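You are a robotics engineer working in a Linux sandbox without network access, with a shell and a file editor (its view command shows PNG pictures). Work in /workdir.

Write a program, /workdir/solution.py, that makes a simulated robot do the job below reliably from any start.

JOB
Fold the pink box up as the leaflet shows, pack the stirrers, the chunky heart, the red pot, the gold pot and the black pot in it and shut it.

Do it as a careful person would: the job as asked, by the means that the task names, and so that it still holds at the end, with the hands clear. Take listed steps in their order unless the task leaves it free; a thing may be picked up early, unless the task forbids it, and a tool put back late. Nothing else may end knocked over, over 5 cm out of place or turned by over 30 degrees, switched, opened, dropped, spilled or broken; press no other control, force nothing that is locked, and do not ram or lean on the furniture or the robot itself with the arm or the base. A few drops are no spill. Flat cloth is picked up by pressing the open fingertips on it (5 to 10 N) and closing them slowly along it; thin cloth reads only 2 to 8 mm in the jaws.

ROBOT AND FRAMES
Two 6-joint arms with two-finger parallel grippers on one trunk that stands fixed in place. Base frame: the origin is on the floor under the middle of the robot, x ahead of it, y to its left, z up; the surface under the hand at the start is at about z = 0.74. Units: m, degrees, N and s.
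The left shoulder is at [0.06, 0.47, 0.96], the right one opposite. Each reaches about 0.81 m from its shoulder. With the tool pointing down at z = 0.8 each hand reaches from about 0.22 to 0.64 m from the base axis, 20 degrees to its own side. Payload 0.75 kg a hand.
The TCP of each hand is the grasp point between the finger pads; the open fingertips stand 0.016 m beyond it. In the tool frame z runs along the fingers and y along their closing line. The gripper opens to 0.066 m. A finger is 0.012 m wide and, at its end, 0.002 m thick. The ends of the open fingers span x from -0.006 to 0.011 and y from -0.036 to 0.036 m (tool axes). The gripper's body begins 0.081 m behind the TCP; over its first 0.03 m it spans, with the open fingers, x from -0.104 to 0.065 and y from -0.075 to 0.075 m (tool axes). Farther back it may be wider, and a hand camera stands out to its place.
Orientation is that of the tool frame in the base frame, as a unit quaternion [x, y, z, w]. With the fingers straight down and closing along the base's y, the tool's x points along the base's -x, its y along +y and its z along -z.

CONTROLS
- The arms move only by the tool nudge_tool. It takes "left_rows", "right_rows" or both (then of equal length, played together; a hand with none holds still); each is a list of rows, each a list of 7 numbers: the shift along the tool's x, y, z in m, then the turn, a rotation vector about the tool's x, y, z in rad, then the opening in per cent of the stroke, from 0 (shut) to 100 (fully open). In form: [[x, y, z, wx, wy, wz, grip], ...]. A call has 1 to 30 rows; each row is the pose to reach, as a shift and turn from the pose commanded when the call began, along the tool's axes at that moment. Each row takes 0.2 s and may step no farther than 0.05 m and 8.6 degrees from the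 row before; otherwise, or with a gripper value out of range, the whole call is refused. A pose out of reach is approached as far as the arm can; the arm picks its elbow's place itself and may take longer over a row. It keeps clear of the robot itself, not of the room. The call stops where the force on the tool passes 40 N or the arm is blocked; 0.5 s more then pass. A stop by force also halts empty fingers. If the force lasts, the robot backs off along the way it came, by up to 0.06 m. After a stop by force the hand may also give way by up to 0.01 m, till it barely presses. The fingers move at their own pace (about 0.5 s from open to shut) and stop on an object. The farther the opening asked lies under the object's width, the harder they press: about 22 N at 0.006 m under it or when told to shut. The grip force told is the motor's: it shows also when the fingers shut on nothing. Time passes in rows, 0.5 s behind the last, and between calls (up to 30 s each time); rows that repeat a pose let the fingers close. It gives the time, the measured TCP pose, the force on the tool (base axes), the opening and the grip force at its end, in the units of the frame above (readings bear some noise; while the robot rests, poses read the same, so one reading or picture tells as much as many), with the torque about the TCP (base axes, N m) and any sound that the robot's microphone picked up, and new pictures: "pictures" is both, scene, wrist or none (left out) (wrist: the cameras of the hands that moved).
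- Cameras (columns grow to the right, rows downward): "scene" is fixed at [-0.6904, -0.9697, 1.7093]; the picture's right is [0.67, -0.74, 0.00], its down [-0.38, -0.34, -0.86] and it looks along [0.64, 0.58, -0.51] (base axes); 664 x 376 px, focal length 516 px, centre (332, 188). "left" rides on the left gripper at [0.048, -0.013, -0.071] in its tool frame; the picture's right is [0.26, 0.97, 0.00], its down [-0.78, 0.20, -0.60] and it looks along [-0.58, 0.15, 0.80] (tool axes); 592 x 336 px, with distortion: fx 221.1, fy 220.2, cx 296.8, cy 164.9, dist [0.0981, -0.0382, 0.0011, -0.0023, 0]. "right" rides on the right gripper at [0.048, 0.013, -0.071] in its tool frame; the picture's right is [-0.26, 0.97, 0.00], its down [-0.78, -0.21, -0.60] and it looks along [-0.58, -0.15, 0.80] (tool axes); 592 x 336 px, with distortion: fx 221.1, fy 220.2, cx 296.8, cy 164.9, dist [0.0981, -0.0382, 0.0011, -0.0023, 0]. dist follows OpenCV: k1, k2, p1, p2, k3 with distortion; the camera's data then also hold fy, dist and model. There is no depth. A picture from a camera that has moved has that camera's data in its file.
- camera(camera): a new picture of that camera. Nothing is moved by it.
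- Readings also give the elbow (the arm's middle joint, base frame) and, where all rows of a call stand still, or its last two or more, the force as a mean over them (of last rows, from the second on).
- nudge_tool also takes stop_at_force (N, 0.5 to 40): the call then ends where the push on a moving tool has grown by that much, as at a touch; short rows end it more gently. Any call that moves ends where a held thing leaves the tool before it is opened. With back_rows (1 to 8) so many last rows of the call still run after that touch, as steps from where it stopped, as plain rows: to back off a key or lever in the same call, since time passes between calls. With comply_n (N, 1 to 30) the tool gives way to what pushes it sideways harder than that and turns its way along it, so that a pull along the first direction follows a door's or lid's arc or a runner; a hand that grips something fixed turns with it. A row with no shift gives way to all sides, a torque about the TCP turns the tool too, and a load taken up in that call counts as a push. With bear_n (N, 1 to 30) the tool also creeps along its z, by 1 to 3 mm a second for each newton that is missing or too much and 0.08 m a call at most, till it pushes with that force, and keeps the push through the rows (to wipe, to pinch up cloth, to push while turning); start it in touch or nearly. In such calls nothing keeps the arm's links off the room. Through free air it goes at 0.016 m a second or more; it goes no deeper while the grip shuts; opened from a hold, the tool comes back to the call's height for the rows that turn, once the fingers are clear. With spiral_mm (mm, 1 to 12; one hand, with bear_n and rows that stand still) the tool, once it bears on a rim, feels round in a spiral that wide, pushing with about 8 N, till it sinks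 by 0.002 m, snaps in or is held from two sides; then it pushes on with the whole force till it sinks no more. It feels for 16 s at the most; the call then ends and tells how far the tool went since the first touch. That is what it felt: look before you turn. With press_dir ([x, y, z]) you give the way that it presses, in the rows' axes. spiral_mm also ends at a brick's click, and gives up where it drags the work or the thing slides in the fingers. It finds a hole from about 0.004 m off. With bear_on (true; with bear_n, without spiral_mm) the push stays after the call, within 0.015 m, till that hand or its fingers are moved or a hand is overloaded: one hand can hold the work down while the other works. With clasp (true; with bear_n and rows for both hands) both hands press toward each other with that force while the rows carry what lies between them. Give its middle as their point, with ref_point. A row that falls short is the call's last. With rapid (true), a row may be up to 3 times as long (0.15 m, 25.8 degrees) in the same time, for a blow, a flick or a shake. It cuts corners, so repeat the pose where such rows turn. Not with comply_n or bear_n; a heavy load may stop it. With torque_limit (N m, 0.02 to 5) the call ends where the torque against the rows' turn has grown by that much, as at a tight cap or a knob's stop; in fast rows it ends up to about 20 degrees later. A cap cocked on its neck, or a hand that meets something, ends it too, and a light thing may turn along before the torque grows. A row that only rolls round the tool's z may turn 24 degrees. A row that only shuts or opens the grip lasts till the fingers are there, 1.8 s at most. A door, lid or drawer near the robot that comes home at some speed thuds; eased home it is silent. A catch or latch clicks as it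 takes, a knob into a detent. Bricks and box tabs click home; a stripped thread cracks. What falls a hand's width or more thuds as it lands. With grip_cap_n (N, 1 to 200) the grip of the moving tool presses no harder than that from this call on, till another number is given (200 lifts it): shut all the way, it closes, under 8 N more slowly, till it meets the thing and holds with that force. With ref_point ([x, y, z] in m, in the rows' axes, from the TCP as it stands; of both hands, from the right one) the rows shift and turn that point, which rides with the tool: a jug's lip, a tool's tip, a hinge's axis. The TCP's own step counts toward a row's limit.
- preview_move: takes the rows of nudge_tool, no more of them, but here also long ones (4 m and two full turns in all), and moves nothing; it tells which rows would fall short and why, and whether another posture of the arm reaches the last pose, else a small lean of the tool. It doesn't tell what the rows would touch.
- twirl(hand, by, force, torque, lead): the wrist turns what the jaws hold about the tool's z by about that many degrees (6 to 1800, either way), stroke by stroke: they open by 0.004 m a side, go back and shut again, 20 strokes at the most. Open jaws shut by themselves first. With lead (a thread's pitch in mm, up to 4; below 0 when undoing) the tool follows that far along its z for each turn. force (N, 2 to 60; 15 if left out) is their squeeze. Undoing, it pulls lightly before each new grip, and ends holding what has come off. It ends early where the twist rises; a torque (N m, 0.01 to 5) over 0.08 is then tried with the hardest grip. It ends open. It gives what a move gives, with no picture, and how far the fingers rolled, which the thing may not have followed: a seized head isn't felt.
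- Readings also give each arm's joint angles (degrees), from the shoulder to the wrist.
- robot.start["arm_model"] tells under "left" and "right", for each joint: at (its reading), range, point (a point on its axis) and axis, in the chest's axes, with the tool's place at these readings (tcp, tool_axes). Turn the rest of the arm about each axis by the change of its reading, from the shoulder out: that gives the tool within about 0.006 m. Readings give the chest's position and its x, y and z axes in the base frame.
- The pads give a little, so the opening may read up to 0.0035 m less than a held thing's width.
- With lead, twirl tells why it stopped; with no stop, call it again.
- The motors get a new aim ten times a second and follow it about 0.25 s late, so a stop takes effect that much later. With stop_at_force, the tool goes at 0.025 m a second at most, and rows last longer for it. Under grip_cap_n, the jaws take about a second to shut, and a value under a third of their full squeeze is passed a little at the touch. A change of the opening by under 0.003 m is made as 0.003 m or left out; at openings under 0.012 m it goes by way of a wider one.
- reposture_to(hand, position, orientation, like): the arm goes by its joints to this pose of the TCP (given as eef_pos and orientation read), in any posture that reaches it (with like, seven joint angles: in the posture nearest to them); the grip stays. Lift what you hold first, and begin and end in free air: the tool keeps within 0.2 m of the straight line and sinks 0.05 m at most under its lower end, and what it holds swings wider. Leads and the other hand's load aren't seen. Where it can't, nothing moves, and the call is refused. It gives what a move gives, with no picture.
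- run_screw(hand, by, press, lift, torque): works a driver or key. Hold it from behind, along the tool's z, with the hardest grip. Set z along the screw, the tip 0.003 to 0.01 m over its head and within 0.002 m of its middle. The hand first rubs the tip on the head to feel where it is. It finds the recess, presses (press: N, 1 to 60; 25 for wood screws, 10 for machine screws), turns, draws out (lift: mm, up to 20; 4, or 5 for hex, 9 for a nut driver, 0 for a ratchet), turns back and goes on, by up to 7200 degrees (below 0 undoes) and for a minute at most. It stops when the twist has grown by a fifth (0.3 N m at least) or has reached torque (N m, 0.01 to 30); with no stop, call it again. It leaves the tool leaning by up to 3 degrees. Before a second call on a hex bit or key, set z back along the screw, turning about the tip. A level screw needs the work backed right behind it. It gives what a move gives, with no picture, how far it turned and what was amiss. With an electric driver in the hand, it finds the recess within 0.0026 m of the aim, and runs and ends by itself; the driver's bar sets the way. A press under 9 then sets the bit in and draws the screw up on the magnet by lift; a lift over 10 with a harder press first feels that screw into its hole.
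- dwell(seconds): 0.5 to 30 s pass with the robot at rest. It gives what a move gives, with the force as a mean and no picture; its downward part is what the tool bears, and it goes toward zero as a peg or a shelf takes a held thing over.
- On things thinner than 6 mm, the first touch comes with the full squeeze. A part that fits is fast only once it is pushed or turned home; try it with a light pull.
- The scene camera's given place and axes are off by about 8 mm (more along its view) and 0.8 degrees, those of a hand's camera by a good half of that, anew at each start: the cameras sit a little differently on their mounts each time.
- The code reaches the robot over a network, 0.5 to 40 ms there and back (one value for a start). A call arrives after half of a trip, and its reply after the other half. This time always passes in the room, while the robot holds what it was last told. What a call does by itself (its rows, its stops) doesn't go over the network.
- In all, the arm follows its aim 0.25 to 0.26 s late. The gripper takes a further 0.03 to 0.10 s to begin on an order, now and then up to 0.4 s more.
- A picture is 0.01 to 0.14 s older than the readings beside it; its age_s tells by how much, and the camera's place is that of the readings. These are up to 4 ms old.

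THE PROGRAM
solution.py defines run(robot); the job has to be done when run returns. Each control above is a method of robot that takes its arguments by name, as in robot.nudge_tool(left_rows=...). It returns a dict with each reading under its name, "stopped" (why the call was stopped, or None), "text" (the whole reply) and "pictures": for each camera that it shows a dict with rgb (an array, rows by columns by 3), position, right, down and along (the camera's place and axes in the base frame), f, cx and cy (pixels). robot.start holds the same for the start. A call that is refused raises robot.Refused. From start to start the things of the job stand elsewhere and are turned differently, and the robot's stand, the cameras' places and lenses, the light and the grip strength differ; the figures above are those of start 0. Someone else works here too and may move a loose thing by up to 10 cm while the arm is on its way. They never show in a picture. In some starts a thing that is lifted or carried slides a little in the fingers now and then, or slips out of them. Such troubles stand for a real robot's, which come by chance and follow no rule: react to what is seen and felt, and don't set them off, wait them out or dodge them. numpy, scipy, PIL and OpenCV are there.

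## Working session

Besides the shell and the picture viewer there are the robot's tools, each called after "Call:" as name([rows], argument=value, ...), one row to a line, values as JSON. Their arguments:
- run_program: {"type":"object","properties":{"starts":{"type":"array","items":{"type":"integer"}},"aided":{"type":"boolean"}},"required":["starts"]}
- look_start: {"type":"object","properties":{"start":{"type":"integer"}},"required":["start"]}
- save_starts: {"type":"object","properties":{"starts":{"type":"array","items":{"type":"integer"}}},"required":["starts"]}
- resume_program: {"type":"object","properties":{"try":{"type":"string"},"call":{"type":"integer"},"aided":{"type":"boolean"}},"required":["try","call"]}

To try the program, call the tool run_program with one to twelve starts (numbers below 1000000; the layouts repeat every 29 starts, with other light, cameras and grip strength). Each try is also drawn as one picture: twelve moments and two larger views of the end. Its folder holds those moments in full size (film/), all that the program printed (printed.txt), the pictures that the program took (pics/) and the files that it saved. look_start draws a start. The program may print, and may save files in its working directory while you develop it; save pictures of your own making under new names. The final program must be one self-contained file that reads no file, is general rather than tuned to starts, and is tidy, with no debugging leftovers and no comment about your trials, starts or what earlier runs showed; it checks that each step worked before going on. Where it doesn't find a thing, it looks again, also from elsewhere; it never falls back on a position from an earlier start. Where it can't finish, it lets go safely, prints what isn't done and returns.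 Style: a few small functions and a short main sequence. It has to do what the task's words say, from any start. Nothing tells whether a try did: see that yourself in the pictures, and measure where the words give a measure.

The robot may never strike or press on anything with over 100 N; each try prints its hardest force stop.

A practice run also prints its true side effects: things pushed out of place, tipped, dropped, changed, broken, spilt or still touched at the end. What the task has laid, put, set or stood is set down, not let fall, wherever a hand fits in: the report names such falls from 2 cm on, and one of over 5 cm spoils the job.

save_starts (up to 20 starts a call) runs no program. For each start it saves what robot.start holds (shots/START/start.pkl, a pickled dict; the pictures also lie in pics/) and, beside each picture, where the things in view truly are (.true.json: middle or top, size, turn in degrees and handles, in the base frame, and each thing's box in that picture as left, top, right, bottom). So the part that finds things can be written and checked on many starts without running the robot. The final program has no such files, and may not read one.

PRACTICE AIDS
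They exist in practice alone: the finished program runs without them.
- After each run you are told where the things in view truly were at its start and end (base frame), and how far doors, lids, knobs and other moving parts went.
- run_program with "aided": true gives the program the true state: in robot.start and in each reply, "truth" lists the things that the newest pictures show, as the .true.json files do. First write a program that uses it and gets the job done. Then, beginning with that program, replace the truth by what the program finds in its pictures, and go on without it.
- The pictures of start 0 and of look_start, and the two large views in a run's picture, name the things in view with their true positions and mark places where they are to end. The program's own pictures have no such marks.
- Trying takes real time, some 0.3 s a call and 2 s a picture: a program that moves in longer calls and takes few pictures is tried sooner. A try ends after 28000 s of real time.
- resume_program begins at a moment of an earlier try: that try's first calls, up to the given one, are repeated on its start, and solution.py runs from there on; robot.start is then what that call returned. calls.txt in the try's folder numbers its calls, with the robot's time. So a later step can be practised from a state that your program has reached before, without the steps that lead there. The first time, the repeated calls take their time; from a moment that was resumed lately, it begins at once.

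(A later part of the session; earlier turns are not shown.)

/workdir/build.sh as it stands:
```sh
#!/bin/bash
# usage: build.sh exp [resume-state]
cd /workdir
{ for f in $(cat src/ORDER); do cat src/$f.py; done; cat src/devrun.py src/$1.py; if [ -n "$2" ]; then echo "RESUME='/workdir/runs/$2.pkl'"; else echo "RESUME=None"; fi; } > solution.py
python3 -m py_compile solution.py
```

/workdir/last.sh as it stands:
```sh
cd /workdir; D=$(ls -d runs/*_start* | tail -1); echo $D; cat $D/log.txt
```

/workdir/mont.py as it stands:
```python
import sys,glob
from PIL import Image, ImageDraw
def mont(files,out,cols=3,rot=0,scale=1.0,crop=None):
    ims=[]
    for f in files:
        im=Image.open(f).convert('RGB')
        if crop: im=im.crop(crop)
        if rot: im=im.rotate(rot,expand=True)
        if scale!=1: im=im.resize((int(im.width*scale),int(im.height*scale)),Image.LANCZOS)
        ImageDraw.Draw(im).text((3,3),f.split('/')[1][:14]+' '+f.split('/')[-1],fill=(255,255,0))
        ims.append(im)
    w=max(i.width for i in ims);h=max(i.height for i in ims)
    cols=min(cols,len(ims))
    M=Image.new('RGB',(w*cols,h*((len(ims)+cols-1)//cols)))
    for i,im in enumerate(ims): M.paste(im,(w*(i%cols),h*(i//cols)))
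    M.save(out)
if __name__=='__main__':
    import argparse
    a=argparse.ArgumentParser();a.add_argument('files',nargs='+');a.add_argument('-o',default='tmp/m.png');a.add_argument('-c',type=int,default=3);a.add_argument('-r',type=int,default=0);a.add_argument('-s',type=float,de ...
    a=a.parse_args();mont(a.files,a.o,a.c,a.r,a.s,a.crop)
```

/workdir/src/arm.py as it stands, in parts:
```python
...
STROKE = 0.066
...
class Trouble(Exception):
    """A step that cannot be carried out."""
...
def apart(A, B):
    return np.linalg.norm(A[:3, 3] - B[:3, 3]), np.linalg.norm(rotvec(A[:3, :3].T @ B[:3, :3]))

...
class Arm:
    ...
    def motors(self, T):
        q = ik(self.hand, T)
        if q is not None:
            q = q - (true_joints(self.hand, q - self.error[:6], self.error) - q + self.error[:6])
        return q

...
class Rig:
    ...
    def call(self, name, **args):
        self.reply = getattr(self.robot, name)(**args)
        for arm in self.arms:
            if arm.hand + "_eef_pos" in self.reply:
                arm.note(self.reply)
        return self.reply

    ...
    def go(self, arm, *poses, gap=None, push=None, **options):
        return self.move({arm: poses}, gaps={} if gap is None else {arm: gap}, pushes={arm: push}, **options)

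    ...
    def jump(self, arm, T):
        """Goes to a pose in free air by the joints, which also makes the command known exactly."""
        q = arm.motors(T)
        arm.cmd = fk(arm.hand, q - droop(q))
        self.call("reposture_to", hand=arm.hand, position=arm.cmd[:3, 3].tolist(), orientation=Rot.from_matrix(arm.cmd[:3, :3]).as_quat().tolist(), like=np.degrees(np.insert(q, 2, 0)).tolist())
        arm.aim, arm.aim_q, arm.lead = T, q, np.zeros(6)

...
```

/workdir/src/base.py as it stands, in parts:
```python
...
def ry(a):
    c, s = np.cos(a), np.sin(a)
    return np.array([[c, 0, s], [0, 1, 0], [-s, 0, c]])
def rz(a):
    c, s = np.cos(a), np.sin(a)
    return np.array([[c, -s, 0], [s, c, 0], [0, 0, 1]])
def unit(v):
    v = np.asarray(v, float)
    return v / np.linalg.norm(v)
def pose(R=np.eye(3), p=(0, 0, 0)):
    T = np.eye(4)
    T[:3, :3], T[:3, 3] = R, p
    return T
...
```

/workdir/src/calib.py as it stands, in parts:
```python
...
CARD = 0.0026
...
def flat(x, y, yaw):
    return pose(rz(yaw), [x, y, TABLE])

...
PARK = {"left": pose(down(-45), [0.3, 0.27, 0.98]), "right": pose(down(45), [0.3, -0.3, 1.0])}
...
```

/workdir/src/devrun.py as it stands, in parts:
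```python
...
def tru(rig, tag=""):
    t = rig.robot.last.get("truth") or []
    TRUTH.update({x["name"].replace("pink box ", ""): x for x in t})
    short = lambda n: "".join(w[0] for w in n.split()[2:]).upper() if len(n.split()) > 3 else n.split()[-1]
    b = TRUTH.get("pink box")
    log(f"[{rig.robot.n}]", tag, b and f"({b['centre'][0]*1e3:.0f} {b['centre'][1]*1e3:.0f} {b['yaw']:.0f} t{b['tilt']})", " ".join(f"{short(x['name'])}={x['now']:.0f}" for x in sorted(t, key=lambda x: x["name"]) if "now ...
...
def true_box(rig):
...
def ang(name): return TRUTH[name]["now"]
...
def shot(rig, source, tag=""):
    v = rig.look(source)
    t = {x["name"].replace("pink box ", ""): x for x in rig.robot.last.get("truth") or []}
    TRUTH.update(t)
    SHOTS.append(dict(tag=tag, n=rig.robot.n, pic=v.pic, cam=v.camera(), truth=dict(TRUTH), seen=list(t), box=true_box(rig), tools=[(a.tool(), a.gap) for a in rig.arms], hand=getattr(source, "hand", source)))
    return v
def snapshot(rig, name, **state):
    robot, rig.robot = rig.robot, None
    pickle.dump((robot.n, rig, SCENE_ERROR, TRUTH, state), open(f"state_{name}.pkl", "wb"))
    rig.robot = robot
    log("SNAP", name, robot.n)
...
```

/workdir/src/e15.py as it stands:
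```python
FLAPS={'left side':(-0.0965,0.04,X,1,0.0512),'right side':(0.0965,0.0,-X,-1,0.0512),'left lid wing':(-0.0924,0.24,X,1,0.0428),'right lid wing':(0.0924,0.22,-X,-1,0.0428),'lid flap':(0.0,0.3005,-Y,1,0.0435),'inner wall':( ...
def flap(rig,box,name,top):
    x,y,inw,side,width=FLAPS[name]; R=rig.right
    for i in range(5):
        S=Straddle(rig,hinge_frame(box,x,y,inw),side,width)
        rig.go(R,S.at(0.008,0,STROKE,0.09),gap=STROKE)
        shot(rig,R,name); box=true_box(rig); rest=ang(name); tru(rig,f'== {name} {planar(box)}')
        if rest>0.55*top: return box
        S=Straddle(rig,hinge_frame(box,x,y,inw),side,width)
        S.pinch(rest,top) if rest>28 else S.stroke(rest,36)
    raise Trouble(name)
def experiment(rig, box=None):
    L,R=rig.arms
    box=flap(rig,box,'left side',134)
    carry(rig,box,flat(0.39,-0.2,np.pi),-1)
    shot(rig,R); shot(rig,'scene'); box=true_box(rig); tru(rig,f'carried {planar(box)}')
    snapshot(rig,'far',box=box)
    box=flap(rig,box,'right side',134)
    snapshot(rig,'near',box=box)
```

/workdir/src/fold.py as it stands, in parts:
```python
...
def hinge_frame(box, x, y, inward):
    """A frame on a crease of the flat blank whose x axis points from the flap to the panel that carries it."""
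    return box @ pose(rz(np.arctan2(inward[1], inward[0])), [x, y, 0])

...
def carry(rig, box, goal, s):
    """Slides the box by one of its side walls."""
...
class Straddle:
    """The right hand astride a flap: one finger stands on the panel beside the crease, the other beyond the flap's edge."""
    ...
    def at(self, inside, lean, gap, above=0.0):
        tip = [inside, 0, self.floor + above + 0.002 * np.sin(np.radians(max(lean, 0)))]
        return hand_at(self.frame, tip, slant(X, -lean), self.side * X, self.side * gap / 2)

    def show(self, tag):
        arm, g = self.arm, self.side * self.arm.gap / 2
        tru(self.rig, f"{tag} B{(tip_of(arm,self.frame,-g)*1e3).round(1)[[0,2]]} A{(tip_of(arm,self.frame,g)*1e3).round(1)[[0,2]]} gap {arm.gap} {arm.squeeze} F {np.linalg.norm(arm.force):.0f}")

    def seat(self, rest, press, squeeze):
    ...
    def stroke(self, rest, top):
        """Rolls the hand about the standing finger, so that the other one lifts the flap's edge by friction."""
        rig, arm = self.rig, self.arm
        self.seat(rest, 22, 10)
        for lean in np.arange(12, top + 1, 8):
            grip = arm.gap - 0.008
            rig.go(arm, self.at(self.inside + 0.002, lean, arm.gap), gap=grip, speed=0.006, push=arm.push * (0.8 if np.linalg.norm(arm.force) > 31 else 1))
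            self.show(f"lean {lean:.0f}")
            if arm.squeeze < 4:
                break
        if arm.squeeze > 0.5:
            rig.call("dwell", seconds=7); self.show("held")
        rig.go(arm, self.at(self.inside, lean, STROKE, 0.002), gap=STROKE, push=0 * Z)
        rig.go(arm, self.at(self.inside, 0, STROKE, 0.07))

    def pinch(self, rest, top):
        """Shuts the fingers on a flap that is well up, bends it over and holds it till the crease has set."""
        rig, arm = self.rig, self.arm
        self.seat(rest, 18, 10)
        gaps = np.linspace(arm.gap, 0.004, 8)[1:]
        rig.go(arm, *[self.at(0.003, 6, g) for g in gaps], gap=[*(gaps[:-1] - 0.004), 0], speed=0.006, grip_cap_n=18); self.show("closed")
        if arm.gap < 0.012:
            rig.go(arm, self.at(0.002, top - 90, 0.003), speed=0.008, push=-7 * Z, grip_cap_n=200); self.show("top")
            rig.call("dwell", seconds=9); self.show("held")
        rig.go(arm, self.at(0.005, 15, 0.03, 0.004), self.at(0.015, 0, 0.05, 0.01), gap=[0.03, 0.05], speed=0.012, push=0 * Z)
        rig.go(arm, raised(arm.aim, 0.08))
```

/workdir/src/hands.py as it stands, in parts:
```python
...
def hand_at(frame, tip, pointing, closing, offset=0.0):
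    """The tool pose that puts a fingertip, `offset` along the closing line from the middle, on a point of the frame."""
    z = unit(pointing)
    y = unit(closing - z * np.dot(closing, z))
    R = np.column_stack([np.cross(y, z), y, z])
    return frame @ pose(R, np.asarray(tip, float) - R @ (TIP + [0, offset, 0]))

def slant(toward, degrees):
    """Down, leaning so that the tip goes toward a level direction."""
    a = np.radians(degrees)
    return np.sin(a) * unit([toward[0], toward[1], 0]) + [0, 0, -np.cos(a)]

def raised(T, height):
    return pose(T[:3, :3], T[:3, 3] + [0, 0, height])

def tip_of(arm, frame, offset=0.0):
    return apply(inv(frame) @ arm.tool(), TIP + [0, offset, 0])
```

```bash
cd /workdir; cut -c1-150 runs/020_start*/log.txt | tail -32; cat src/e10.py | head -50; python3 mont.py runs/030_start20/film/0[5-9]* runs/030_start20/film/10* -c 3 -s 0.7 -o tmp/m.png
```

```text
--- 38
STOP 60 stopped in row 1 (right hand): the force on the tool passed its limit at 40 N (the readings are from after the stop); the commanded pose is no
[60] shut B[-152.6    1.5] A[-96.8   4. ] gap 0.0558 0.1 Fz 0.7 ([0.346, -0.04, 0.741], 166.0, 0) FW=0.5 LS=27.9
[61] lean 19.0 B[-111.    15.1] A[-109.1   14.5] gap 0.002 27.3 Fz 17.7 ([0.362, -0.039, 0.741], 166.0, 0) FW=0.4 LS=106.5
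[62] lean 38 B[-106.8   13.6] A[-105.2   12.5] gap 0.002 26.8 Fz 11.9 ([0.362, -0.039, 0.741], 166.0, 0) FW=0.4 LS=125.1 RFE=0.4
[63] dwell B[-106.6   13.5] A[-105.1   12.3] gap 0.0019 26.6 Fz 12.2 ([0.362, -0.04, 0.741], 165.0, 0) FW=0.4 LS=125.8 RFE=0.4
[64] open B[-145.    42.6] A[-94.    4.7] gap 0.0636 0.1 Fz 16.2 ([0.355, -0.04, 0.741], 165.0, 0) FW=0.5 LS=71.4
[65] back B[-159.5    4.2] A[-93.9   3.6] gap 0.0656 0.1 Fz 19.1 ([0.355, -0.04, 0.741], 166.0, 0) FW=0.5 LS=71.4
real 8 cpu 0
def experiment(rig, box=None):
    L,R=rig.arms
    rig.go(L,L.aim);tru(rig)
    F=box@pose(p=[-0.0965,0,0]); W=0.0512; a=0.0093
    def show(tag):
        g=R.gap/2
        tru(rig,f"{tag} B{(tip_of(R,F,-g)*1e3).round(1)} A{(tip_of(R,F,g)*1e3).round(1)} gap {R.gap} {rig.reply['right_gripper_force']} {R.force}")
    def P(lean,g,z=CARD): return hand_at(F,[a,0.0,z],slant(-X,lean),X,g/2)
    rig.go(R,P(-2.5,0.066,0.12),P(-2.5,0.066,0.015),gap=0.066)
    rig.go(R,P(-2.5,0.066),speed=0.006)
    rig.press(R,[0,0,-24]);show('press')
    rest=0
    for top in (13,28,42,45):
        log('---',top)
        g=W*np.cos(np.radians(rest))+a
        rig.go(R,*[P(-2.5,g)]*3,gap=g-0.012,grip_cap_n=15);show('shut')
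        g=R.gap
        for lean in np.linspace(-2.5,top,1+int(top/10+0.5))[1:]:
            g=R.gap
            rig.go(R,P(lean,g-0.002),gap=g-0.009,speed=0.003);show(f'lean {lean:.0f}')
        for i in range(9):
            g=R.gap
            rig.go(R,*[P(top,g-0.002)]*2,gap=max(g-0.009,0.001),speed=0.003);show('close')
            if R.gap>g-0.001 or R.gap<0.009: break
        rig.call('dwell',seconds=5);show('dwell')
        reached=ang('left side')
        if reached>100: break
        rig.go(R,P(top,(0.066+R.gap)/2),P(top,0.066),gap=[(0.066+R.gap)/2,0.066],speed=0.003);show('open')
        rig.go(R,P(-2.5,0.066),speed=0.008);show('back')
        rest=ang('left side')
    rig.look(R)
    rig.press(R,[0,0,0]);show('unpress')
    rig.go(R,P(top,0.03,0.006),P(top,0.06,0.008),gap=[0.03,0.06],speed=0.004);show('open')
    rig.go(R,P(10,0.06,0.1));show('out')
```

View /workdir/tmp/m.png

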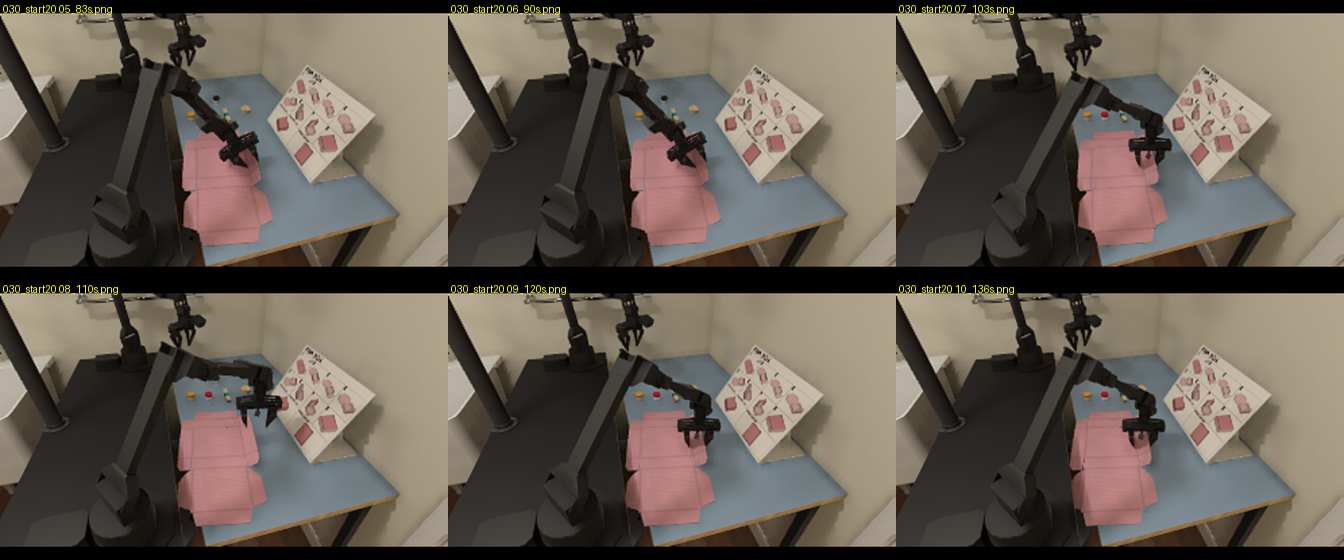

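```bash
cd /workdir; python3 - <<'E'
s=open('src/fold.py').read()
s=s.replace("self.at(0.003, 6, g) for g in gaps]","self.at(self.inside * (0.3 + 0.7 * g / gaps[0]), -1, g) for g in gaps]")
s=s.replace("self.seat(rest, 22, 10)","self.seat(rest, 25, 10)").replace("self.seat(rest, 18, 10)","self.seat(rest, 22, 10)")
open('src/fold.py','w').write(s)
s=open('src/e15.py').read()
s=s.replace("if rest>28 else S.stroke(rest,36)","if rest>32 else S.stroke(rest,44)")
open('src/e15.py','w').write(s)
E
./build.sh e15 025_start20/state_cal
```

```text
(no output)
```

Call:
resume_program(try="025_start20", call=25, aided=true)

```text
start 20: the program ran to its end; ended at 270 s after 117 calls; force stops 1, the hardest at 40 N; side effects: none; picture: runs/031_start20/film.png
truly, at the start (base frame, m): pink box middle [0.382, -0.135, 0.741], turned 173.0 degrees; stirrers middle [0.476, 0.175, 0.748], turned -93.0 degrees; pink box inside top [0.382, -0.137, 0.743], turned 173.0 degrees; chunky heart middle [0.579, 0.203, 0.749], turned -89.0 degrees; red pot middle [0.386, 0.18, 0.755], turned -136.0 degrees; gold pot middle [0.303, 0.199, 0.755], turned -81.0 degrees; black pot middle [0.461, 0.333, 0.755], turned 150.0 degrees; pink box right front ear middle [0.276, -0.008, 0.741], turned to -0.0 degrees (shut 90.0, open 0.0); pink box right side middle [0.261, -0.12, 0.741], turned to 0.0 degrees (shut 90.0, open 0.0); pink box front wall middle [0.397, -0.024, 0.741], turned to -0.0 degrees (shut 90.0, open 0.0); pink box wall top middle [0.4, 0.005, 0.741], turned to -0.0 degrees (shut 90.0, open 0.0); pink box inner wall middle [0.404, 0.033, 0.741], turned to -0.0 degrees (shut 90.0, open 0.0); pink box right back ear middle [0.247, -0.23, 0.741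], turned to 0.0 degrees (shut 90.0, open 0.0); pink box back wall middle [0.368, -0.246, 0.741], turned to -0.0 degrees (shut 90.0, open 0.0); pink box left front ear middle [0.518, -0.039, 0.741], turned to -0.0 degrees (shut 90.0, open 0.0); pink box left side middle [0.504, -0.15, 0.741], turned to 0.0 degrees (shut 90.0, open 0.0)
truly, at the end (base frame, m): pink box middle [0.441, -0.18, 0.742], turned 176.0 degrees; stirrers middle [0.476, 0.175, 0.748], turned -93.0 degrees; pink box inside top [0.441, -0.182, 0.743], turned 176.0 degrees; chunky heart middle [0.579, 0.203, 0.749], turned -89.0 degrees; red pot middle [0.386, 0.18, 0.755], turned -136.0 degrees; gold pot middle [0.303, 0.199, 0.755], turned -81.0 degrees; black pot middle [0.461, 0.333, 0.755], turned 150.0 degrees; pink box right side middle [0.338, -0.172, 0.766], turned to 73.1 degrees (shut 90.0, open 0.0); pink box right back ear middle [0.329, -0.284, 0.766], turned to 0.1 degrees (shut 90.0, open 0.0); pink box right front ear middle [0.346, -0.06, 0.766], turned to 0.3 degrees (shut 90.0, open 0.0); pink box back wall middle [0.433, -0.292, 0.742], turned to -0.0 degrees (shut 90.0, open 0.0); pink box front wall middle [0.45, -0.068, 0.742], turned to 0.1 degrees (shut 90.0, open 0.0); pink box wall top middle [0.452, -0.039, 0.742], turned to -0.1 degrees (shut 90.0, open 0.0); pink box left side middle [0.545, -0.188, 0.766], turned to 73.6 degrees (shut 90.0, open 0.0); pink box inner wall middle [0.454, -0.011, 0.742], turned to -0.1 degrees (shut 90.0, open 0.0); pink box right lid wing middle [0.312, -0.393, 0.742], turned to 0.0 degrees (shut 90.0, open 0.0)
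truly, parts that move: pink box right front ear turns from 90 (shut) to 0 (open) degrees: -0 at the start, -0 to 0.3 on the way, 0.3 at the end; pink box right side turns from 90 (shut) to 0 (open) degrees: 0 at the start, 0 to 123.6 on the way, 73.1 at the end; pink box front wall turns from 90 (shut) to 0 (open) degrees: -0 at the start, -0 to 0.6 on the way, 0.1 at the end; pink box wall top turns from 90 (shut) to 0 (open) degrees: -0 at the start, -0.1 to -0 on the way, -0.1 at the end; pink box inner wall turns from 90 (shut) to 0 (open) degrees: -0 at the start, -0.1 to -0 on the way, -0.1 at the end; pink box right back ear turns from 90 (shut) to 0 (open) degrees: 0 at the start, 0 to 0.3 on the way, 0.1 at the end; pink box back wall turns from 90 (shut) to 0 (open) degrees: -0 at the start, -0.1 to 0.6 on the way, -0 at the end; pink box left front ear turns from 90 (shut) to 0 (open) degrees: -0 at the start, -0.1 to -0 on the way, -0.1 at the end
Traceback (most recent call last):
  File "solution.py", line 652, in run
    experiment(rig, **state)
    ~~~~~~~~~~^^^^^^^^^^^^^^
  File "solution.py", line 675, in experiment
    box=flap(rig,box,'right side',134)
  File "solution.py", line 668, in flap
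    raise Trouble(name)
<run_path>.Trouble: right side
```

```bash
cd /workdir; ./last.sh | cut -c1-170
```

```text
runs/031_start20
[27] == left side [ 0.3822 -0.1348  3.0151] (382 -135 173 t0) 
[32] shut B[-49.6   1.3] A[5.6 3.5] gap 0.0552 9.2 F 20 (384 -135 173 t0) 
[33] lean 12 B[-45.1  14.3] A[8.4 3.6] gap 0.0546 8.8 F 21 (382 -134 172 t0) LS=16
[34] lean 20 B[-41.8  21.7] A[9.2 3.9] gap 0.054 8.6 F 21 (381 -134 172 t0) LS=24
[35] lean 28 B[-37.2  27.7] A[7.5 4.4] gap 0.0504 7.2 F 19 (380 -134 171 t0) LS=32
[36] lean 36 B[-33.5  31.7] A[5.8 4.1] gap 0.048 9.1 F 19 (379 -134 171 t0) LS=38
[37] lean 44 B[-29.3  36.6] A[6.2 4.3] gap 0.048 9.0 F 33 (379 -134 171 t0) LS=45
[38] held B[-28.9  36.6] A[6.2 4.4] gap 0.0477 9.0 F 31 (379 -134 171 t0) LS=45
[42] == left side [ 0.3788 -0.1336  2.9855] (379 -134 171 t0) LS=22
[47] shut B[-42.7   2. ] A[9.8 3.4] gap 0.0525 8.3 F 20 (379 -133 171 t0) LS=22
[48] lean 12 B[-40.2  13.6] A[9.8 3.5] gap 0.051 8.4 F 21 (379 -133 171 t0) LS=38
[49] lean 20 B[-36.6  20.4] A[10.1  4. ] gap 0.0495 7.7 F 21 (378 -133 171 t0) LS=47
[50] lean 28 B[-33.   26.1] A[8.8 4.4] gap 0.0471 6.4 F 19 (378 -133 171 t0) LS=56
[51] lean 36 B[-29.3  29.1] A[5.7 4.4] gap 0.0429 8.8 F 21 (376 -133 171 t0) LS=60
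[52] lean 44 B[-25.7  33.2] A[5.9 4.2] gap 0.0429 8.7 F 30 (376 -133 170 t0) LS=68
[53] held B[-25.3  33.2] A[6.1 4.1] gap 0.0429 9.1 F 31 (376 -133 170 t0) LS=68
[57] == left side [ 0.3736 -0.133   2.9771] (373 -133 171 t0) LS=38
[62] shut B[-26.6   2. ] A[10.3  3.2] gap 0.0369 6.2 F 22 (374 -132 171 t0) LS=51
[63] closed B[-2.1  3.3] A[5.4 3.4] gap 0.0075 18.5 F 17 (377 -132 170 t0) LS=88
[64] top B[0.8 5.3] A[2.4 3.9] gap 0.0021 33.4 F 14 (376 -131 170 t0) LS=126
[65] held B[1.2 5.3] A[2.7 3.8] gap 0.0021 32.6 F 12 (376 -131 170 t0) LS=127
[69] == left side [ 0.3718 -0.131   2.9733] (372 -131 170 t0) LS=75
[76] carried [ 0.3921 -0.1984  3.1227] (392 -198 179 t0) LS=75
SNAP far 76
[78] == right side [ 0.3923 -0.1982  3.124 ] (392 -198 179 t0) LS=75
[83] shut B[-51.8   0.5] A[6.6 2.8] gap 0.0585 9.4 F 32 (392 -198 179 t0) LS=75
[84] lean 12 B[-50.   15.1] A[6.6 3. ] gap 0.0579 8.9 F 31 (392 -198 179 t0) LS=75 RS=17
[85] lean 20 B[-46.7  22.4] A[7.  3.2] gap 0.057 9.5 F 35 (393 -198 179 t0) LS=75 RS=26
[86] lean 28 B[-41.8  29.5] A[7.9 3.6] gap 0.0561 9.0 F 29 (394 -197 179 t0) LS=75 RS=35
[87] lean 36 B[-36.4  35.7] A[8.7 3.9] gap 0.0552 8.1 F 32 (394 -197 179 t0) LS=75 RS=44
[88] lean 44 B[-29.7  39.3] A[6.9 4.7] gap 0.0504 6.1 F 21 (398 -196 179 t0) LS=75 RS=49
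[89] held B[-25.7  34.7] A[7.1 4.3] gap 0.0447 0.1 F 18 (402 -196 178 t0) LS=74 RS=22
[93] == right side [ 0.4031 -0.1954  3.1137] (403 -196 178 t0) LS=74 RS=22
[98] shut B[-46.3   2. ] A[10.1  2.8] gap 0.0564 8.6 F 32 (403 -195 178 t0) LS=74 RS=23
[99] lean 12 B[-43.5  14.2] A[10.   3.1] gap 0.0546 7.3 F 28 (403 -195 178 t0) LS=74 RS=38
[100] lean 20 B[-40.  21.] A[9.8 3.3] gap 0.0528 9.7 F 31 (404 -195 179 t0) LS=74 RS=48
[101] lean 28 B[-35.   26.9] A[10.3  3.5] gap 0.051 8.5 F 36 (404 -195 179 t0) LS=74 RS=58
[102] lean 36 B[-29.5  32.3] A[10.5  4.1] gap 0.0489 7.8 F 30 (404 -194 178 t0) LS=74 RS=68
[103] lean 44 B[-23.2  36.3] A[10.8  4.5] gap 0.0465 7.3 F 33 (405 -194 178 t0) LS=74 RS=78
[104] held B[-22.2  36.2] A[11.5  4.6] gap 0.0462 8.9 F 28 (405 -193 179 t0) LS=74 RS=78
[108] == right side [ 0.4071 -0.1912  3.1231] (407 -191 179 t0) LS=74 RS=44
[113] shut B[-24.5   2.2] A[8.8 2.9] gap 0.0333 6.2 F 21 (407 -191 179 t0) LS=74 RS=59
[114] closed B[-4.6  2.8] A[6.2 3. ] gap 0.0108 15.7 F 26 (405 -191 179 t0) LS=74 RS=87
STOP 115 stopped in row 7 (right hand): the force on the tool passed its limit at 40 N (the readings are from after the stop); the commanded pose is now the me
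[115] top B[-1.7  4.2] A[1.5 3.3] gap 0.0033 5.6 F 7 (409 -191 178 t0) LS=74 RS=98
[116] held B[-1.7  4.3] A[1.5 3.4] gap 0.0033 6.4 F 3 (409 -191 178 t0) LS=74 RS=98
[120] == right side [ 0.4197 -0.1909  3.0919] (420 -191 177 t0) LS=74 RS=54
[125] shut B[-19.8   2.4] A[4.2 3. ] gap 0.024 1.9 F 13 (418 -189 177 t0) LS=74 RS=67
[126] closed B[-3.9  2.7] A[-1.8  2.7] gap 0.0021 20.2 F 16 (419 -188 177 t0) LS=74 RS=89
[127] top B[ 8.4 10.8] A[10.2  9.3] gap 0.0024 21.2 F 14 (431 -183 176 t2) LS=74 RS=122
[128] held B[ 9.  10.3] A[10.8  8.7] gap 0.0024 21.1 F 6 (432 -183 176 t1) LS=74 RS=123
[132] == right side [ 0.4309 -0.1847  3.0816] (431 -185 176 t0) LS=74 RS=72
[137] shut B[-6.4  2.7] A[4.4 3. ] gap 0.0108 4.9 F 14 (428 -184 177 t0) LS=74 RS=86
[138] closed B[-2.6  2.8] A[-0.2  2.9] gap 0.0024 16.6 F 12 (431 -183 176 t0) LS=74 RS=90
[139] top B[ 7.4 11.1] A[9.  9.7] gap 0.0021 32.9 F 15 (441 -179 176 t2) LS=74 RS=123
[140] held B[ 8.4 10.9] A[10.   9.5] gap 0.0021 33.4 F 9 (442 -179 175 t2) LS=74 RS=124
Traceback (most recent call last):
  File "solution.py", line 652, in run
    experiment(rig, **state)
    ~~~~~~~~~~^^^^^^^^^^^^^^
  File "solution.py", line 675, in experiment
    box=flap(rig,box,'right side',134)
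  File "solution.py", line 668, in flap
    raise Trouble(name)
<run_path>.Trouble: right side

real 128 cpu 2
```

```bash
cd /workdir
python3 - <<'E'
s=open('src/fold.py').read()
old=s[s.index("    def pinch("):]
new='''    def pinch(self, rest, lean):
        """Shuts the fingers on a flap that is well up, bends it over and holds it till the crease has set."""
        rig, arm = self.rig, self.arm
        self.seat(rest, 20, 10)
        gaps = np.linspace(arm.gap, 0.004, 8)[1:]
        rig.go(arm, *[self.at(self.inside * (0.2 + 0.8 * g / gaps[0]), -1, g) for g in gaps], gap=[*(gaps[:-1] - 0.004), 0], speed=0.006, grip_cap_n=18)
        rig.go(arm, arm.aim, push=-6 * Z); self.show("closed")
        if arm.gap > 0.014:
            return self.leave(0, arm.gap + 0.01)
        rig.call("dwell", seconds=3)
        rig.go(arm, self.at(0.006, 0, 0.04, 0.002), self.at(0.006, 0, 0.04, 0.011), gap=[0.04, 0.04], push=0 * Z)
        rig.go(arm, *[self.at(0.001 + g / 8, 0, g, 0.011) for g in (0.03, 0.02, 0.01, 0.003)], gap=[0.03, 0.02, 0.01, 0], grip_cap_n=200); self.show("again")
        held = hand_at(np.eye(4), [0, 0, 0.011], -Z, self.side * X)
        hinge = self.frame @ pose(p=[tip_of(arm, self.frame)[0], 0, self.floor - CARD / 2])
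        rig.go(arm, *[hinge @ pose(ry(np.radians(a))) @ held for a in np.linspace(0, lean, 6)], speed=0.008, push=-3 * Z); self.show("top")
        rig.call("dwell", seconds=9); self.show("held")
        rig.go(arm, hinge @ pose(ry(0.4)) @ held, hinge @ held, speed=0.012, push=0 * Z)
        rig.go(arm, arm.aim, gap=0.04)
        rig.go(arm, raised(arm.aim, 0.08))

    def leave(self, lean, gap):
        self.rig.go(self.arm, self.at(self.inside, lean, gap, 0.002), gap=gap, push=0 * Z)
        self.rig.go(self.arm, self.at(self.inside, 0, gap, 0.07))

def pin(rig, arm, box, spot, toward, lean, force):
    """Holds the box down with the fingertips."""
    def at(height):
        return hand_at(box, [*spot, height], slant(toward, lean), np.cross(Z, toward))
    rig.go(arm, at(0.09), at(0.015), gap=0.04)
    rig.go(arm, at(CARD), speed=0.006, push=-5 * Z)
    rig.go(arm, *[at(tip_of(arm, box)[2])] * 2, push=-force * Z)

def unpin(rig, arm):
    rig.go(arm, raised(arm.aim, 0.003), push=0 * Z)
    rig.go(arm, raised(arm.aim, 0.09))

def fold_ear(rig, box, sx, sy, wall, rest, top):
    """Pinches an ear from above and swings it about its crease."""
    arm = rig.right
    hinge = box @ pose(ry(sx * np.radians(90 - wall)), [sx * 0.0965, sy * 0.0832, CARD / 2])
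    upright = box @ pose(ry(sx * np.radians(4)), [sx * 0.0965, sy * 0.0832, CARD / 2])
    def at(frame, angle, side, height=0.026):
        return hand_at(frame @ pose(rz(sx * sy * np.radians(angle))), [0, sy * 0.034, height], -Z, side * X)
    side = min((1, -1), key=lambda side: abs(arm.motors(at(upright, (rest + top) / 2, side))[5]))
    above = raised(at(upright, rest, side), 0.07)
    rig.jump(arm, above) if apart(arm.aim, above)[1] > 1 else rig.go(arm, above)
    rig.go(arm, at(hinge, rest, side, 0.06), at(hinge, rest, side), gap=0.03)
    rig.go(arm, at(upright, rest, side), gap=0, grip_cap_n=200); tru(rig, f"gripped {arm.gap}")
    for a in np.linspace(rest, top, 4)[1:]:
        rig.go(arm, *[at(upright, b, side) for b in np.linspace(a - (top - rest) / 3, a, 5)[1:]], speed=0.012); tru(rig, f"ear {a:.0f} {arm.gap} {arm.force}")
    rig.call("dwell", seconds=8); tru(rig, "held")
    rig.go(arm, *[at(upright, b, side) for b in np.linspace(top, 0.6 * top, 5)[1:]])
    rig.go(arm, arm.aim, gap=0.02)
    rig.go(arm, raised(arm.aim, 0.07)); tru(rig, "free")
'''
s=s.replace(old,new)
old=s[s.index("        rig.go(arm, self.at(self.inside, lean, STROKE, 0.002)"):s.index("    def pinch(")]
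s=s.replace(old,"        self.leave(lean, min(STROKE, arm.gap + 0.018))\n\n")
s=s.replace('''            self.show(f"lean {lean:.0f}")
            if arm.squeeze < 4:''','''            if arm.squeeze < 4:''').replace('self.show("held")\n        self.leave','self.show(f"held {lean}")\n        self.leave')
open('src/fold.py','w').write(s)
E
cat > src/e16.py <<'E'
FLAPS={'left side':(-0.0965,0.04,X,1,0.0512),'right side':(0.0965,0.0,-X,-1,0.0512),'left lid wing':(-0.0924,0.24,X,1,0.0428),'right lid wing':(0.0924,0.22,-X,-1,0.0428),'lid flap':(0.0,0.3005,-Y,1,0.0435),'inner wall':(0,-0.1444,Y,-1,0.0494)}
def flap(rig,box,name,goal,lean=51):
    x,y,inw,side,width=FLAPS[name]; R=rig.right
    for i in range(6):
        S=Straddle(rig,hinge_frame(box,x,y,inw),side,width)
        rig.go(R,S.at(0.008,0,STROKE,0.09),gap=STROKE)
        shot(rig,R,name); box=true_box(rig); rest=ang(name); tru(rig,f'== {name}')
        if rest>goal: return box
        S=Straddle(rig,hinge_frame(box,x,y,inw),side,width)
        S.pinch(rest,lean) if rest>32 else S.stroke(rest,44)
    raise Trouble(name)
def see(rig,tag=''):
    shot(rig,rig.right,tag); shot(rig,'scene',tag); tru(rig,tag); return true_box(rig)
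def experiment(rig, box=None):
    L,R=rig.arms
    box=flap(rig,box,'right side',70)
    carry(rig,box,flat(0.37,-0.2,np.pi),1); box=see(rig,'carried')
    snapshot(rig,'sides',box=box)
    for sx,sy in ((-1,1),(-1,-1),(1,-1),(1,1)):
        n='left' if sx<0 else 'right'
        if sy*sx<0:
            if sx>0: unpin(rig,L)
            pin(rig,L,box,(-sx*0.06,-0.17),unit([-0.3,1,0]),30,18); tru(rig,f'pinned {L.force}')
        fold_ear(rig,box,sx,sy,ang(n+' side'),0,148)
        box=see(rig,'ear')
    unpin(rig,L)
    snapshot(rig,'ears',box=box)
E
./build.sh e16 031_start20/state_far
```

```text
(no output)
```

Call:
resume_program(try="031_start20", call=76, aided=true)

```text
start 20: the program ran to its end; ended at 267 s after 72 calls; force stops 0; side effects: kit box inner is still touched; picture: runs/032_start20/film.png
truly, at the start (base frame, m): pink box middle [0.382, -0.135, 0.741], turned 173.0 degrees; stirrers middle [0.476, 0.175, 0.748], turned -93.0 degrees; pink box inside top [0.382, -0.137, 0.743], turned 173.0 degrees; chunky heart middle [0.579, 0.203, 0.749], turned -89.0 degrees; red pot middle [0.386, 0.18, 0.755], turned -136.0 degrees; gold pot middle [0.303, 0.199, 0.755], turned -81.0 degrees; black pot middle [0.461, 0.333, 0.755], turned 150.0 degrees; pink box right front ear middle [0.276, -0.008, 0.741], turned to -0.0 degrees (shut 90.0, open 0.0); pink box right side middle [0.261, -0.12, 0.741], turned to 0.0 degrees (shut 90.0, open 0.0); pink box front wall middle [0.397, -0.024, 0.741], turned to -0.0 degrees (shut 90.0, open 0.0); pink box wall top middle [0.4, 0.005, 0.741], turned to -0.0 degrees (shut 90.0, open 0.0); pink box inner wall middle [0.404, 0.033, 0.741], turned to -0.0 degrees (shut 90.0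, open 0.0); pink box right back ear middle [0.247, -0.23, 0.741], turned to 0.0 degrees (shut 90.0, open 0.0); pink box back wall middle [0.368, -0.246, 0.741], turned to -0.0 degrees (shut 90.0, open 0.0); pink box left front ear middle [0.518, -0.039, 0.741], turned to -0.0 degrees (shut 90.0, open 0.0); pink box left side middle [0.504, -0.15, 0.741], turned to 0.0 degrees (shut 90.0, open 0.0)
truly, at the end (base frame, m): pink box middle [0.371, -0.199, 0.742], turned 179.0 degrees; stirrers middle [0.476, 0.175, 0.748], turned -93.0 degrees; pink box inside top [0.371, -0.2, 0.743], turned 179.0 degrees; chunky heart middle [0.579, 0.203, 0.749], turned -89.0 degrees; red pot middle [0.386, 0.18, 0.755], turned -136.0 degrees; gold pot middle [0.303, 0.199, 0.755], turned -81.0 degrees; black pot middle [0.461, 0.333, 0.755], turned 150.0 degrees; pink box inner wall middle [0.373, -0.029, 0.741], turned to 0.4 degrees (shut 90.0, open 0.0); pink box wall top middle [0.373, -0.057, 0.741], turned to 0.4 degrees (shut 90.0, open 0.0); pink box right front ear middle [0.271, -0.085, 0.767], turned to -0.3 degrees (shut 90.0, open 0.0); pink box front wall middle [0.372, -0.086, 0.742], turned to -1.0 degrees (shut 90.0, open 0.0); pink box left front ear middle [0.475, -0.087, 0.767], turned to -0.1 degrees (shut 90.0, open 0.0); pink box left side middle [0.474, -0.2, 0.767], turned to 75.1 degrees (shut 90.0, open 0.0); pink box right side middle [0.27, -0.198, 0.767], turned to 79.2 degrees (shut 90.0, open 0.0); pink box left back ear middle [0.446, -0.284, 0.774], turned to 86.9 degrees (shut 90.0, open 0.0); box leaflet middle [0.743, -0.122, 0.873], turned -92.0 degrees
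truly, parts that move: pink box right front ear turns from 90 (shut) to 0 (open) degrees: -0 at the start, -0.3 to 0.3 on the way, -0.3 at the end; pink box right side turns from 90 (shut) to 0 (open) degrees: 0 at the start, 0 to 134.3 on the way, 79.2 at the end; pink box front wall turns from 90 (shut) to 0 (open) degrees: -0 at the start, -2.3 to 0.6 on the way, -1 at the end; pink box wall top turns from 90 (shut) to 0 (open) degrees: -0 at the start, -0.2 to 0.9 on the way, 0.4 at the end; pink box inner wall turns from 90 (shut) to 0 (open) degrees: -0 at the start, -0.1 to 1.7 on the way, 0.4 at the end; pink box right back ear turns from 90 (shut) to 0 (open) degrees: 0 at the start, -0.3 to 0.3 on the way, -0.3 at the end; pink box back wall turns from 90 (shut) to 0 (open) degrees: -0 at the start, -1.1 to 0.2 on the way, 0.2 at the end; pink box left front ear turns from 90 (shut) to 0 (open) degrees: -0 at the start, -0.1 to -0 on the way, -0.1 at the end
e {arm: gap}, pushes={arm: push}, **options)
           ~~~~~~~~~^^^^^^^^^^^^^^^^^^^^^^^^^^^^^^^^^^^^^^^^^^^^^^^^^^^^^^^^^^^^^^^^^^^^^^^^^^^^^^^^^^^^^
  File "solution.py", line 245, in move
    plans[arm] = list(zip(arm.commands([blend(w[i], w[i + 1], t) for i, t in marks], pushes.get(arm)), openings))
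                          ~~~~~~~~~~~~^^^^^^^^^^^^^^^^^^^^^^^^^^^^^^^^^^^^^^^^^^^^^^^^^^^^^^^^^^^^^^^
  File "solution.py", line 192, in commands
    raise Trouble(f"the {self.hand} arm does not reach {T[:3, 3].round(3)}")
<run_path>.Trouble: the right arm does not reach [ 0.488 -0.086  0.815]
```

```bash
cd /workdir; ./last.sh | cut -c1-170
```

```text
runs/032_start20
[78] == right side (392 -198 179 t0) LS=75
[83] shut B[-51.5   0.4] A[6.6 2.6] gap 0.0582 9.6 F 30 (392 -198 179 t0) LS=75
[89] held 44 B[-25.4  34.4] A[7.2 4.2] gap 0.0444 0.0 F 18 (402 -196 178 t0) LS=75 RS=24
[93] == right side (404 -196 179 t0) LS=74 RS=24
[98] shut B[-46.    1.8] A[9.5 2.6] gap 0.0555 9.0 F 32 (404 -195 179 t0) LS=74 RS=24
[104] held 44 B[-21.8  35.6] A[11.7  4.2] gap 0.0459 8.9 F 30 (407 -193 179 t0) LS=74 RS=78
[108] == right side (409 -191 179 t0) LS=74 RS=44
[113] shut B[-25.3   2.3] A[7.4 2.9] gap 0.0327 3.4 F 21 (408 -191 179 t0) LS=74 RS=58
[115] closed B[-2.2  3. ] A[0.2 3. ] gap 0.0024 32.4 F 13 (409 -190 179 t0) LS=74 RS=89
[118] again B[-3.5 17. ] A[ 0.4 17. ] gap 0.0039 5.2 F 13 (412 -187 178 t0) LS=74 RS=83
[119] top B[ 8.2 13. ] A[10.7 10. ] gap 0.0039 4.7 F 14 (412 -187 178 t0) LS=74 RS=134
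[120] held B[ 8.6 12.6] A[10.9  9.8] gap 0.0036 3.7 F 12 (412 -187 178 t0) LS=74 RS=134
[125] == right side (409 -189 178 t0) LS=74 RS=79
[132] carried (372 -200 179 t0) LS=74 RS=79
SNAP sides 132
[135] pinned [ 1.6 -0.3 11.9] (371 -200 179 t0) RS=79
[138] gripped 0.0018 (370 -199 179 t0) LS=85
[139] ear 49 0.0018 [ 8.7  4.4 -6. ] (371 -198 179 t0) LBE=50 LS=85
[140] ear 99 0.0018 [-9.9 -0.3  0.8] (372 -198 180 t0) LBE=98 LS=85
[141] ear 148 0.0018 [-10.7  -1.5   1.6] (369 -199 179 t0) FW=-2 IW=2 LBE=146 LS=84
[142] held (370 -199 179 t0) FW=-2 LBE=147 LS=84
[145] free (371 -199 179 t0) LBE=87 LS=75 RS=79
[147] ear (371 -199 179 t0) LBE=87 LS=75 RS=79
Traceback (most recent call last):
  File "solution.py", line 693, in run
    experiment(rig, **state)
    ~~~~~~~~~~^^^^^^^^^^^^^^
  File "solution.py", line 722, in experiment
    fold_ear(rig,box,sx,sy,ang(n+' side'),0,148)
    ~~~~~~~~^^^^^^^^^^^^^^^^^^^^^^^^^^^^^^^^^^^^
  File "solution.py", line 610, in fold_ear
    rig.go(arm, at(hinge, rest, side, 0.06), at(hinge, rest, side), gap=0.03)
    ~~~~~~^^^^^^^^^^^^^^^^^^^^^^^^^^^^^^^^^^^^^^^^^^^^^^^^^^^^^^^^^^^^^^^^^^^
  File "solution.py", line 249, in go
    return self.move({arm: poses}, gaps={} if gap is None else {arm: gap}, pushes={arm: push}, **options)
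           ~~~~~~~~~^^^^^^^^^^^^^^^^^^^^^^^^^^^^^^^^^^^^^^^^^^^^^^^^^^^^^^^^^^^^^^^^^^^^^^^^^^^^^^^^^^^^^
  File "solution.py", line 245, in move
    plans[arm] = list(zip(arm.commands([blend(w[i], w[i + 1], t) for i, t in marks], pushes.get(arm)), openings))
                          ~~~~~~~~~~~~^^^^^^^^^^^^^^^^^^^^^^^^^^^^^^^^^^^^^^^^^^^^^^^^^^^^^^^^^^^^^^^
  File "solution.py", line 192, in commands
    raise Trouble(f"the {self.hand} arm does not reach {T[:3, 3].round(3)}")
<run_path>.Trouble: the right arm does not reach [ 0.488 -0.086  0.815]

real 56 cpu 1
```

```bash
cd /workdir; python3 - <<'E'
s=open('src/fold.py').read()
old=s[s.index("def fold_ear("):]
new='''def fold_ear(rig, box, sx, sy, wall, rest, top):
    """Pinches an ear from above and swings it about its crease."""
    arm = rig.right
    hinge = box @ pose(p=[sx * 0.0965, sy * 0.0832, 0])
    def at(angle, side, wall=90.0, height=0.028):
        out = sx * 0.04 * np.cos(np.radians(wall))
        return hand_at(hinge @ pose(rz(sx * sy * np.radians(angle)), [out, 0, 0]), [0, sy * 0.034, height], -Z, side * X)
    side = min((1, -1), key=lambda side: abs(arm.motors(at((rest + top) / 2, side))[5]))
    above = at(rest, side, wall, 0.085)
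    rig.jump(arm, above) if apart(arm.aim, above)[1] > 1 else rig.go(arm, above)
    rig.go(arm, above, at(rest, side, wall), gap=0.034)
    rig.go(arm, at(rest, side, 88), gap=0, grip_cap_n=200); tru(rig, f"gripped {arm.gap}")
    rig.go(arm, *[at(a, side, 88) for a in np.linspace(rest, top, 13)], speed=0.012)
    rig.call("dwell", seconds=8); tru(rig, "held")
    rig.go(arm, *[at(a, side, 88) for a in np.linspace(top, 0.6 * top, 5)[1:]])
    rig.go(arm, at(0.6 * top, side, wall), gap=0.02)
    rig.go(arm, raised(arm.aim, 0.06))

def raise_front(rig, box):
    """The left hand slips a finger under the lifted inner wall and pushes the front wall upright."""
    arm, wide = rig.left, STROKE
    def at(y, z, lean=38):
        return hand_at(box, [0, y, z], slant(Y, lean), -Y, wide / 2)
    rig.go(arm, at(-0.215, 0.1), at(-0.215, 0.012), gap=wide)
    rig.go(arm, at(-0.212, 0.004), at(-0.18, 0.004), speed=0.006); tru(rig, f"under {tip_of(arm, box, wide / 2)}")
    for y, z in ((-0.165, 0.025), (-0.14, 0.035), (-0.115, 0.038), (-0.1, 0.04), (-0.088, 0.04), (-0.082, 0.04)):
        rig.go(arm, at(y, z), speed=0.002); tru(rig, f"up {tip_of(arm, box, wide / 2)}")
    rig.call("dwell", seconds=8); tru(rig, f"held {tip_of(arm, box, wide / 2)}")
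    shot(rig, "scene")
    rig.go(arm, at(-0.12, 0.04), at(-0.19, 0.06), at(-0.2, 0.13))
'''
s=s.replace(old,new)
open('src/fold.py','w').write(s)
s=open('src/e16.py').read()
s=s[:s.index("def experiment")]
s=s.replace("rest=ang(name);","rest=ang(name)+(ang('wall top') if name=='inner wall' else 0);")
open('src/common.py','w').write(s)
E
echo "base cam arm calib hands fold devrun common" > src/ORDER; sed -i 's#cat src/devrun.py src/$1.py#cat src/$1.py#' build.sh
cat > src/e17.py <<'E'
def experiment(rig, box=None):
    L,R=rig.arms
    for sx,sy in ((-1,1),(-1,-1),(1,-1),(1,1)):
        n='left' if sx<0 else 'right'
        if sy*sx<0:
            if sx>0: unpin(rig,L)
            pin(rig,L,box,(-sx*0.06,-0.17),unit([-0.3,1,0]),30,15); tru(rig,f'pinned {L.force}')
        fold_ear(rig,box,sx,sy,ang(n+' side'),0,148)
        box=see(rig,'ear')
    unpin(rig,L); rig.go(L,PARK['left'])
    snapshot(rig,'ears',box=box)
    rig.jump(R,hand_at(box,[0,-0.15,0.12],-Z,-Y))
    box=flap(rig,box,'inner wall',17)
    snapshot(rig,'inner',box=box)
    rig.go(R,raised(R.aim,0.05))
    pin(rig,R,box,(0,0.02),-Y,25,22)
    raise_front(rig,box)
    unpin(rig,R); box=see(rig,'front')
    snapshot(rig,'front',box=box)
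E
./build.sh e17 032_start20/state_sides
```

```text
(no output)
```

Call:
resume_program(try="032_start20", call=132, aided=true)

```text
start 20: the program ran to its end; ended at 471 s after 133 calls; force stops 1, the hardest at 40 N; side effects: none; picture: runs/033_start20/film.png
truly, at the start (base frame, m): pink box middle [0.382, -0.135, 0.741], turned 173.0 degrees; stirrers middle [0.476, 0.175, 0.748], turned -93.0 degrees; pink box inside top [0.382, -0.137, 0.743], turned 173.0 degrees; chunky heart middle [0.579, 0.203, 0.749], turned -89.0 degrees; red pot middle [0.386, 0.18, 0.755], turned -136.0 degrees; gold pot middle [0.303, 0.199, 0.755], turned -81.0 degrees; black pot middle [0.461, 0.333, 0.755], turned 150.0 degrees; pink box right front ear middle [0.276, -0.008, 0.741], turned to -0.0 degrees (shut 90.0, open 0.0); pink box right side middle [0.261, -0.12, 0.741], turned to 0.0 degrees (shut 90.0, open 0.0); pink box front wall middle [0.397, -0.024, 0.741], turned to -0.0 degrees (shut 90.0, open 0.0); pink box wall top middle [0.4, 0.005, 0.741], turned to -0.0 degrees (shut 90.0, open 0.0); pink box inner wall middle [0.404, 0.033, 0.741], turned to -0.0 degrees (shut 90.0, open 0.0); pink box right back ear middle [0.247, -0.23, 0.741], turned to 0.0 degrees (shut 90.0, open 0.0); pink box back wall middle [0.368, -0.246, 0.741], turned to -0.0 degrees (shut 90.0, open 0.0); pink box left front ear middle [0.518, -0.039, 0.741], turned to -0.0 degrees (shut 90.0, open 0.0); pink box left side middle [0.504, -0.15, 0.741], turned to 0.0 degrees (shut 90.0, open 0.0)
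truly, at the end (base frame, m): pink box middle [0.331, -0.173, 0.742], turned -153.0 degrees; stirrers middle [0.476, 0.175, 0.748], turned -93.0 degrees; pink box inside top [0.332, -0.175, 0.743], turned -153.0 degrees; chunky heart middle [0.579, 0.203, 0.749], turned -89.0 degrees; red pot middle [0.386, 0.18, 0.755], turned -136.0 degrees; gold pot middle [0.303, 0.199, 0.755], turned -81.0 degrees; black pot middle [0.461, 0.333, 0.755], turned 150.0 degrees; pink box inner wall middle [0.255, -0.022, 0.746], turned to -1.1 degrees (shut 90.0, open 0.0); pink box wall top middle [0.268, -0.047, 0.742], turned to 8.6 degrees (shut 90.0, open 0.0); pink box front wall middle [0.281, -0.073, 0.742], turned to -0.0 degrees (shut 90.0, open 0.0); pink box left front ear middle [0.359, -0.062, 0.774], turned to 83.5 degrees (shut 90.0, open 0.0); pink box right front ear middle [0.191, -0.118, 0.767], turned to 1.4 degrees (shut 90.0, open 0.0); pink box left side middle [0.423, -0.127, 0.766], turned to 74.8 degrees (shut 90.0, open 0.0); pink box right side middle [0.241, -0.219, 0.767], turned to 79.3 degrees (shut 90.0, open 0.0); pink box left back ear middle [0.437, -0.215, 0.774], turned to 85.9 degrees (shut 90.0, open 0.0); pink box right back ear middle [0.306, -0.294, 0.771], turned to 62.6 degrees (shut 90.0, open 0.0)
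truly, parts that move: pink box right front ear turns from 90 (shut) to 0 (open) degrees: -0 at the start, -1.2 to 2.3 on the way, 1.4 at the end; pink box right side turns from 90 (shut) to 0 (open) degrees: 0 at the start, 0 to 134.3 on the way, 79.3 at the end; pink box front wall turns from 90 (shut) to 0 (open) degrees: -0 at the start, -2.6 to 1.9 on the way, -0 at the end; pink box wall top turns from 90 (shut) to 0 (open) degrees: -0 at the start, -0.2 to 24.8 on the way, 8.6 at the end; pink box inner wall turns from 90 (shut) to 0 (open) degrees: -0 at the start, -1.6 to 14.9 on the way, -1.1 at the end; pink box right back ear turns from 90 (shut) to 0 (open) degrees: 0 at the start, -0.3 to 120.3 on the way, 62.6 at the end; pink box back wall turns from 90 (shut) to 0 (open) degrees: -0 at the start, -2.4 to 2.1 on the way, 0 at the end; pink box left front ear turns from 90 (shut) to 0 (open) degrees: -0 at the start, -2.2 to 141.9 on the way, 83.5 at the end
Traceback (most recent call last):
  File "solution.py", line 705, in run
    experiment(rig, **state)
    ~~~~~~~~~~^^^^^^^^^^^^^^
  File "solution.py", line 736, in experiment
    box=flap(rig,box,'inner wall',17)
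  File "solution.py", line 721, in flap
    raise Trouble(name)
<run_path>.Trouble: inner wall
```

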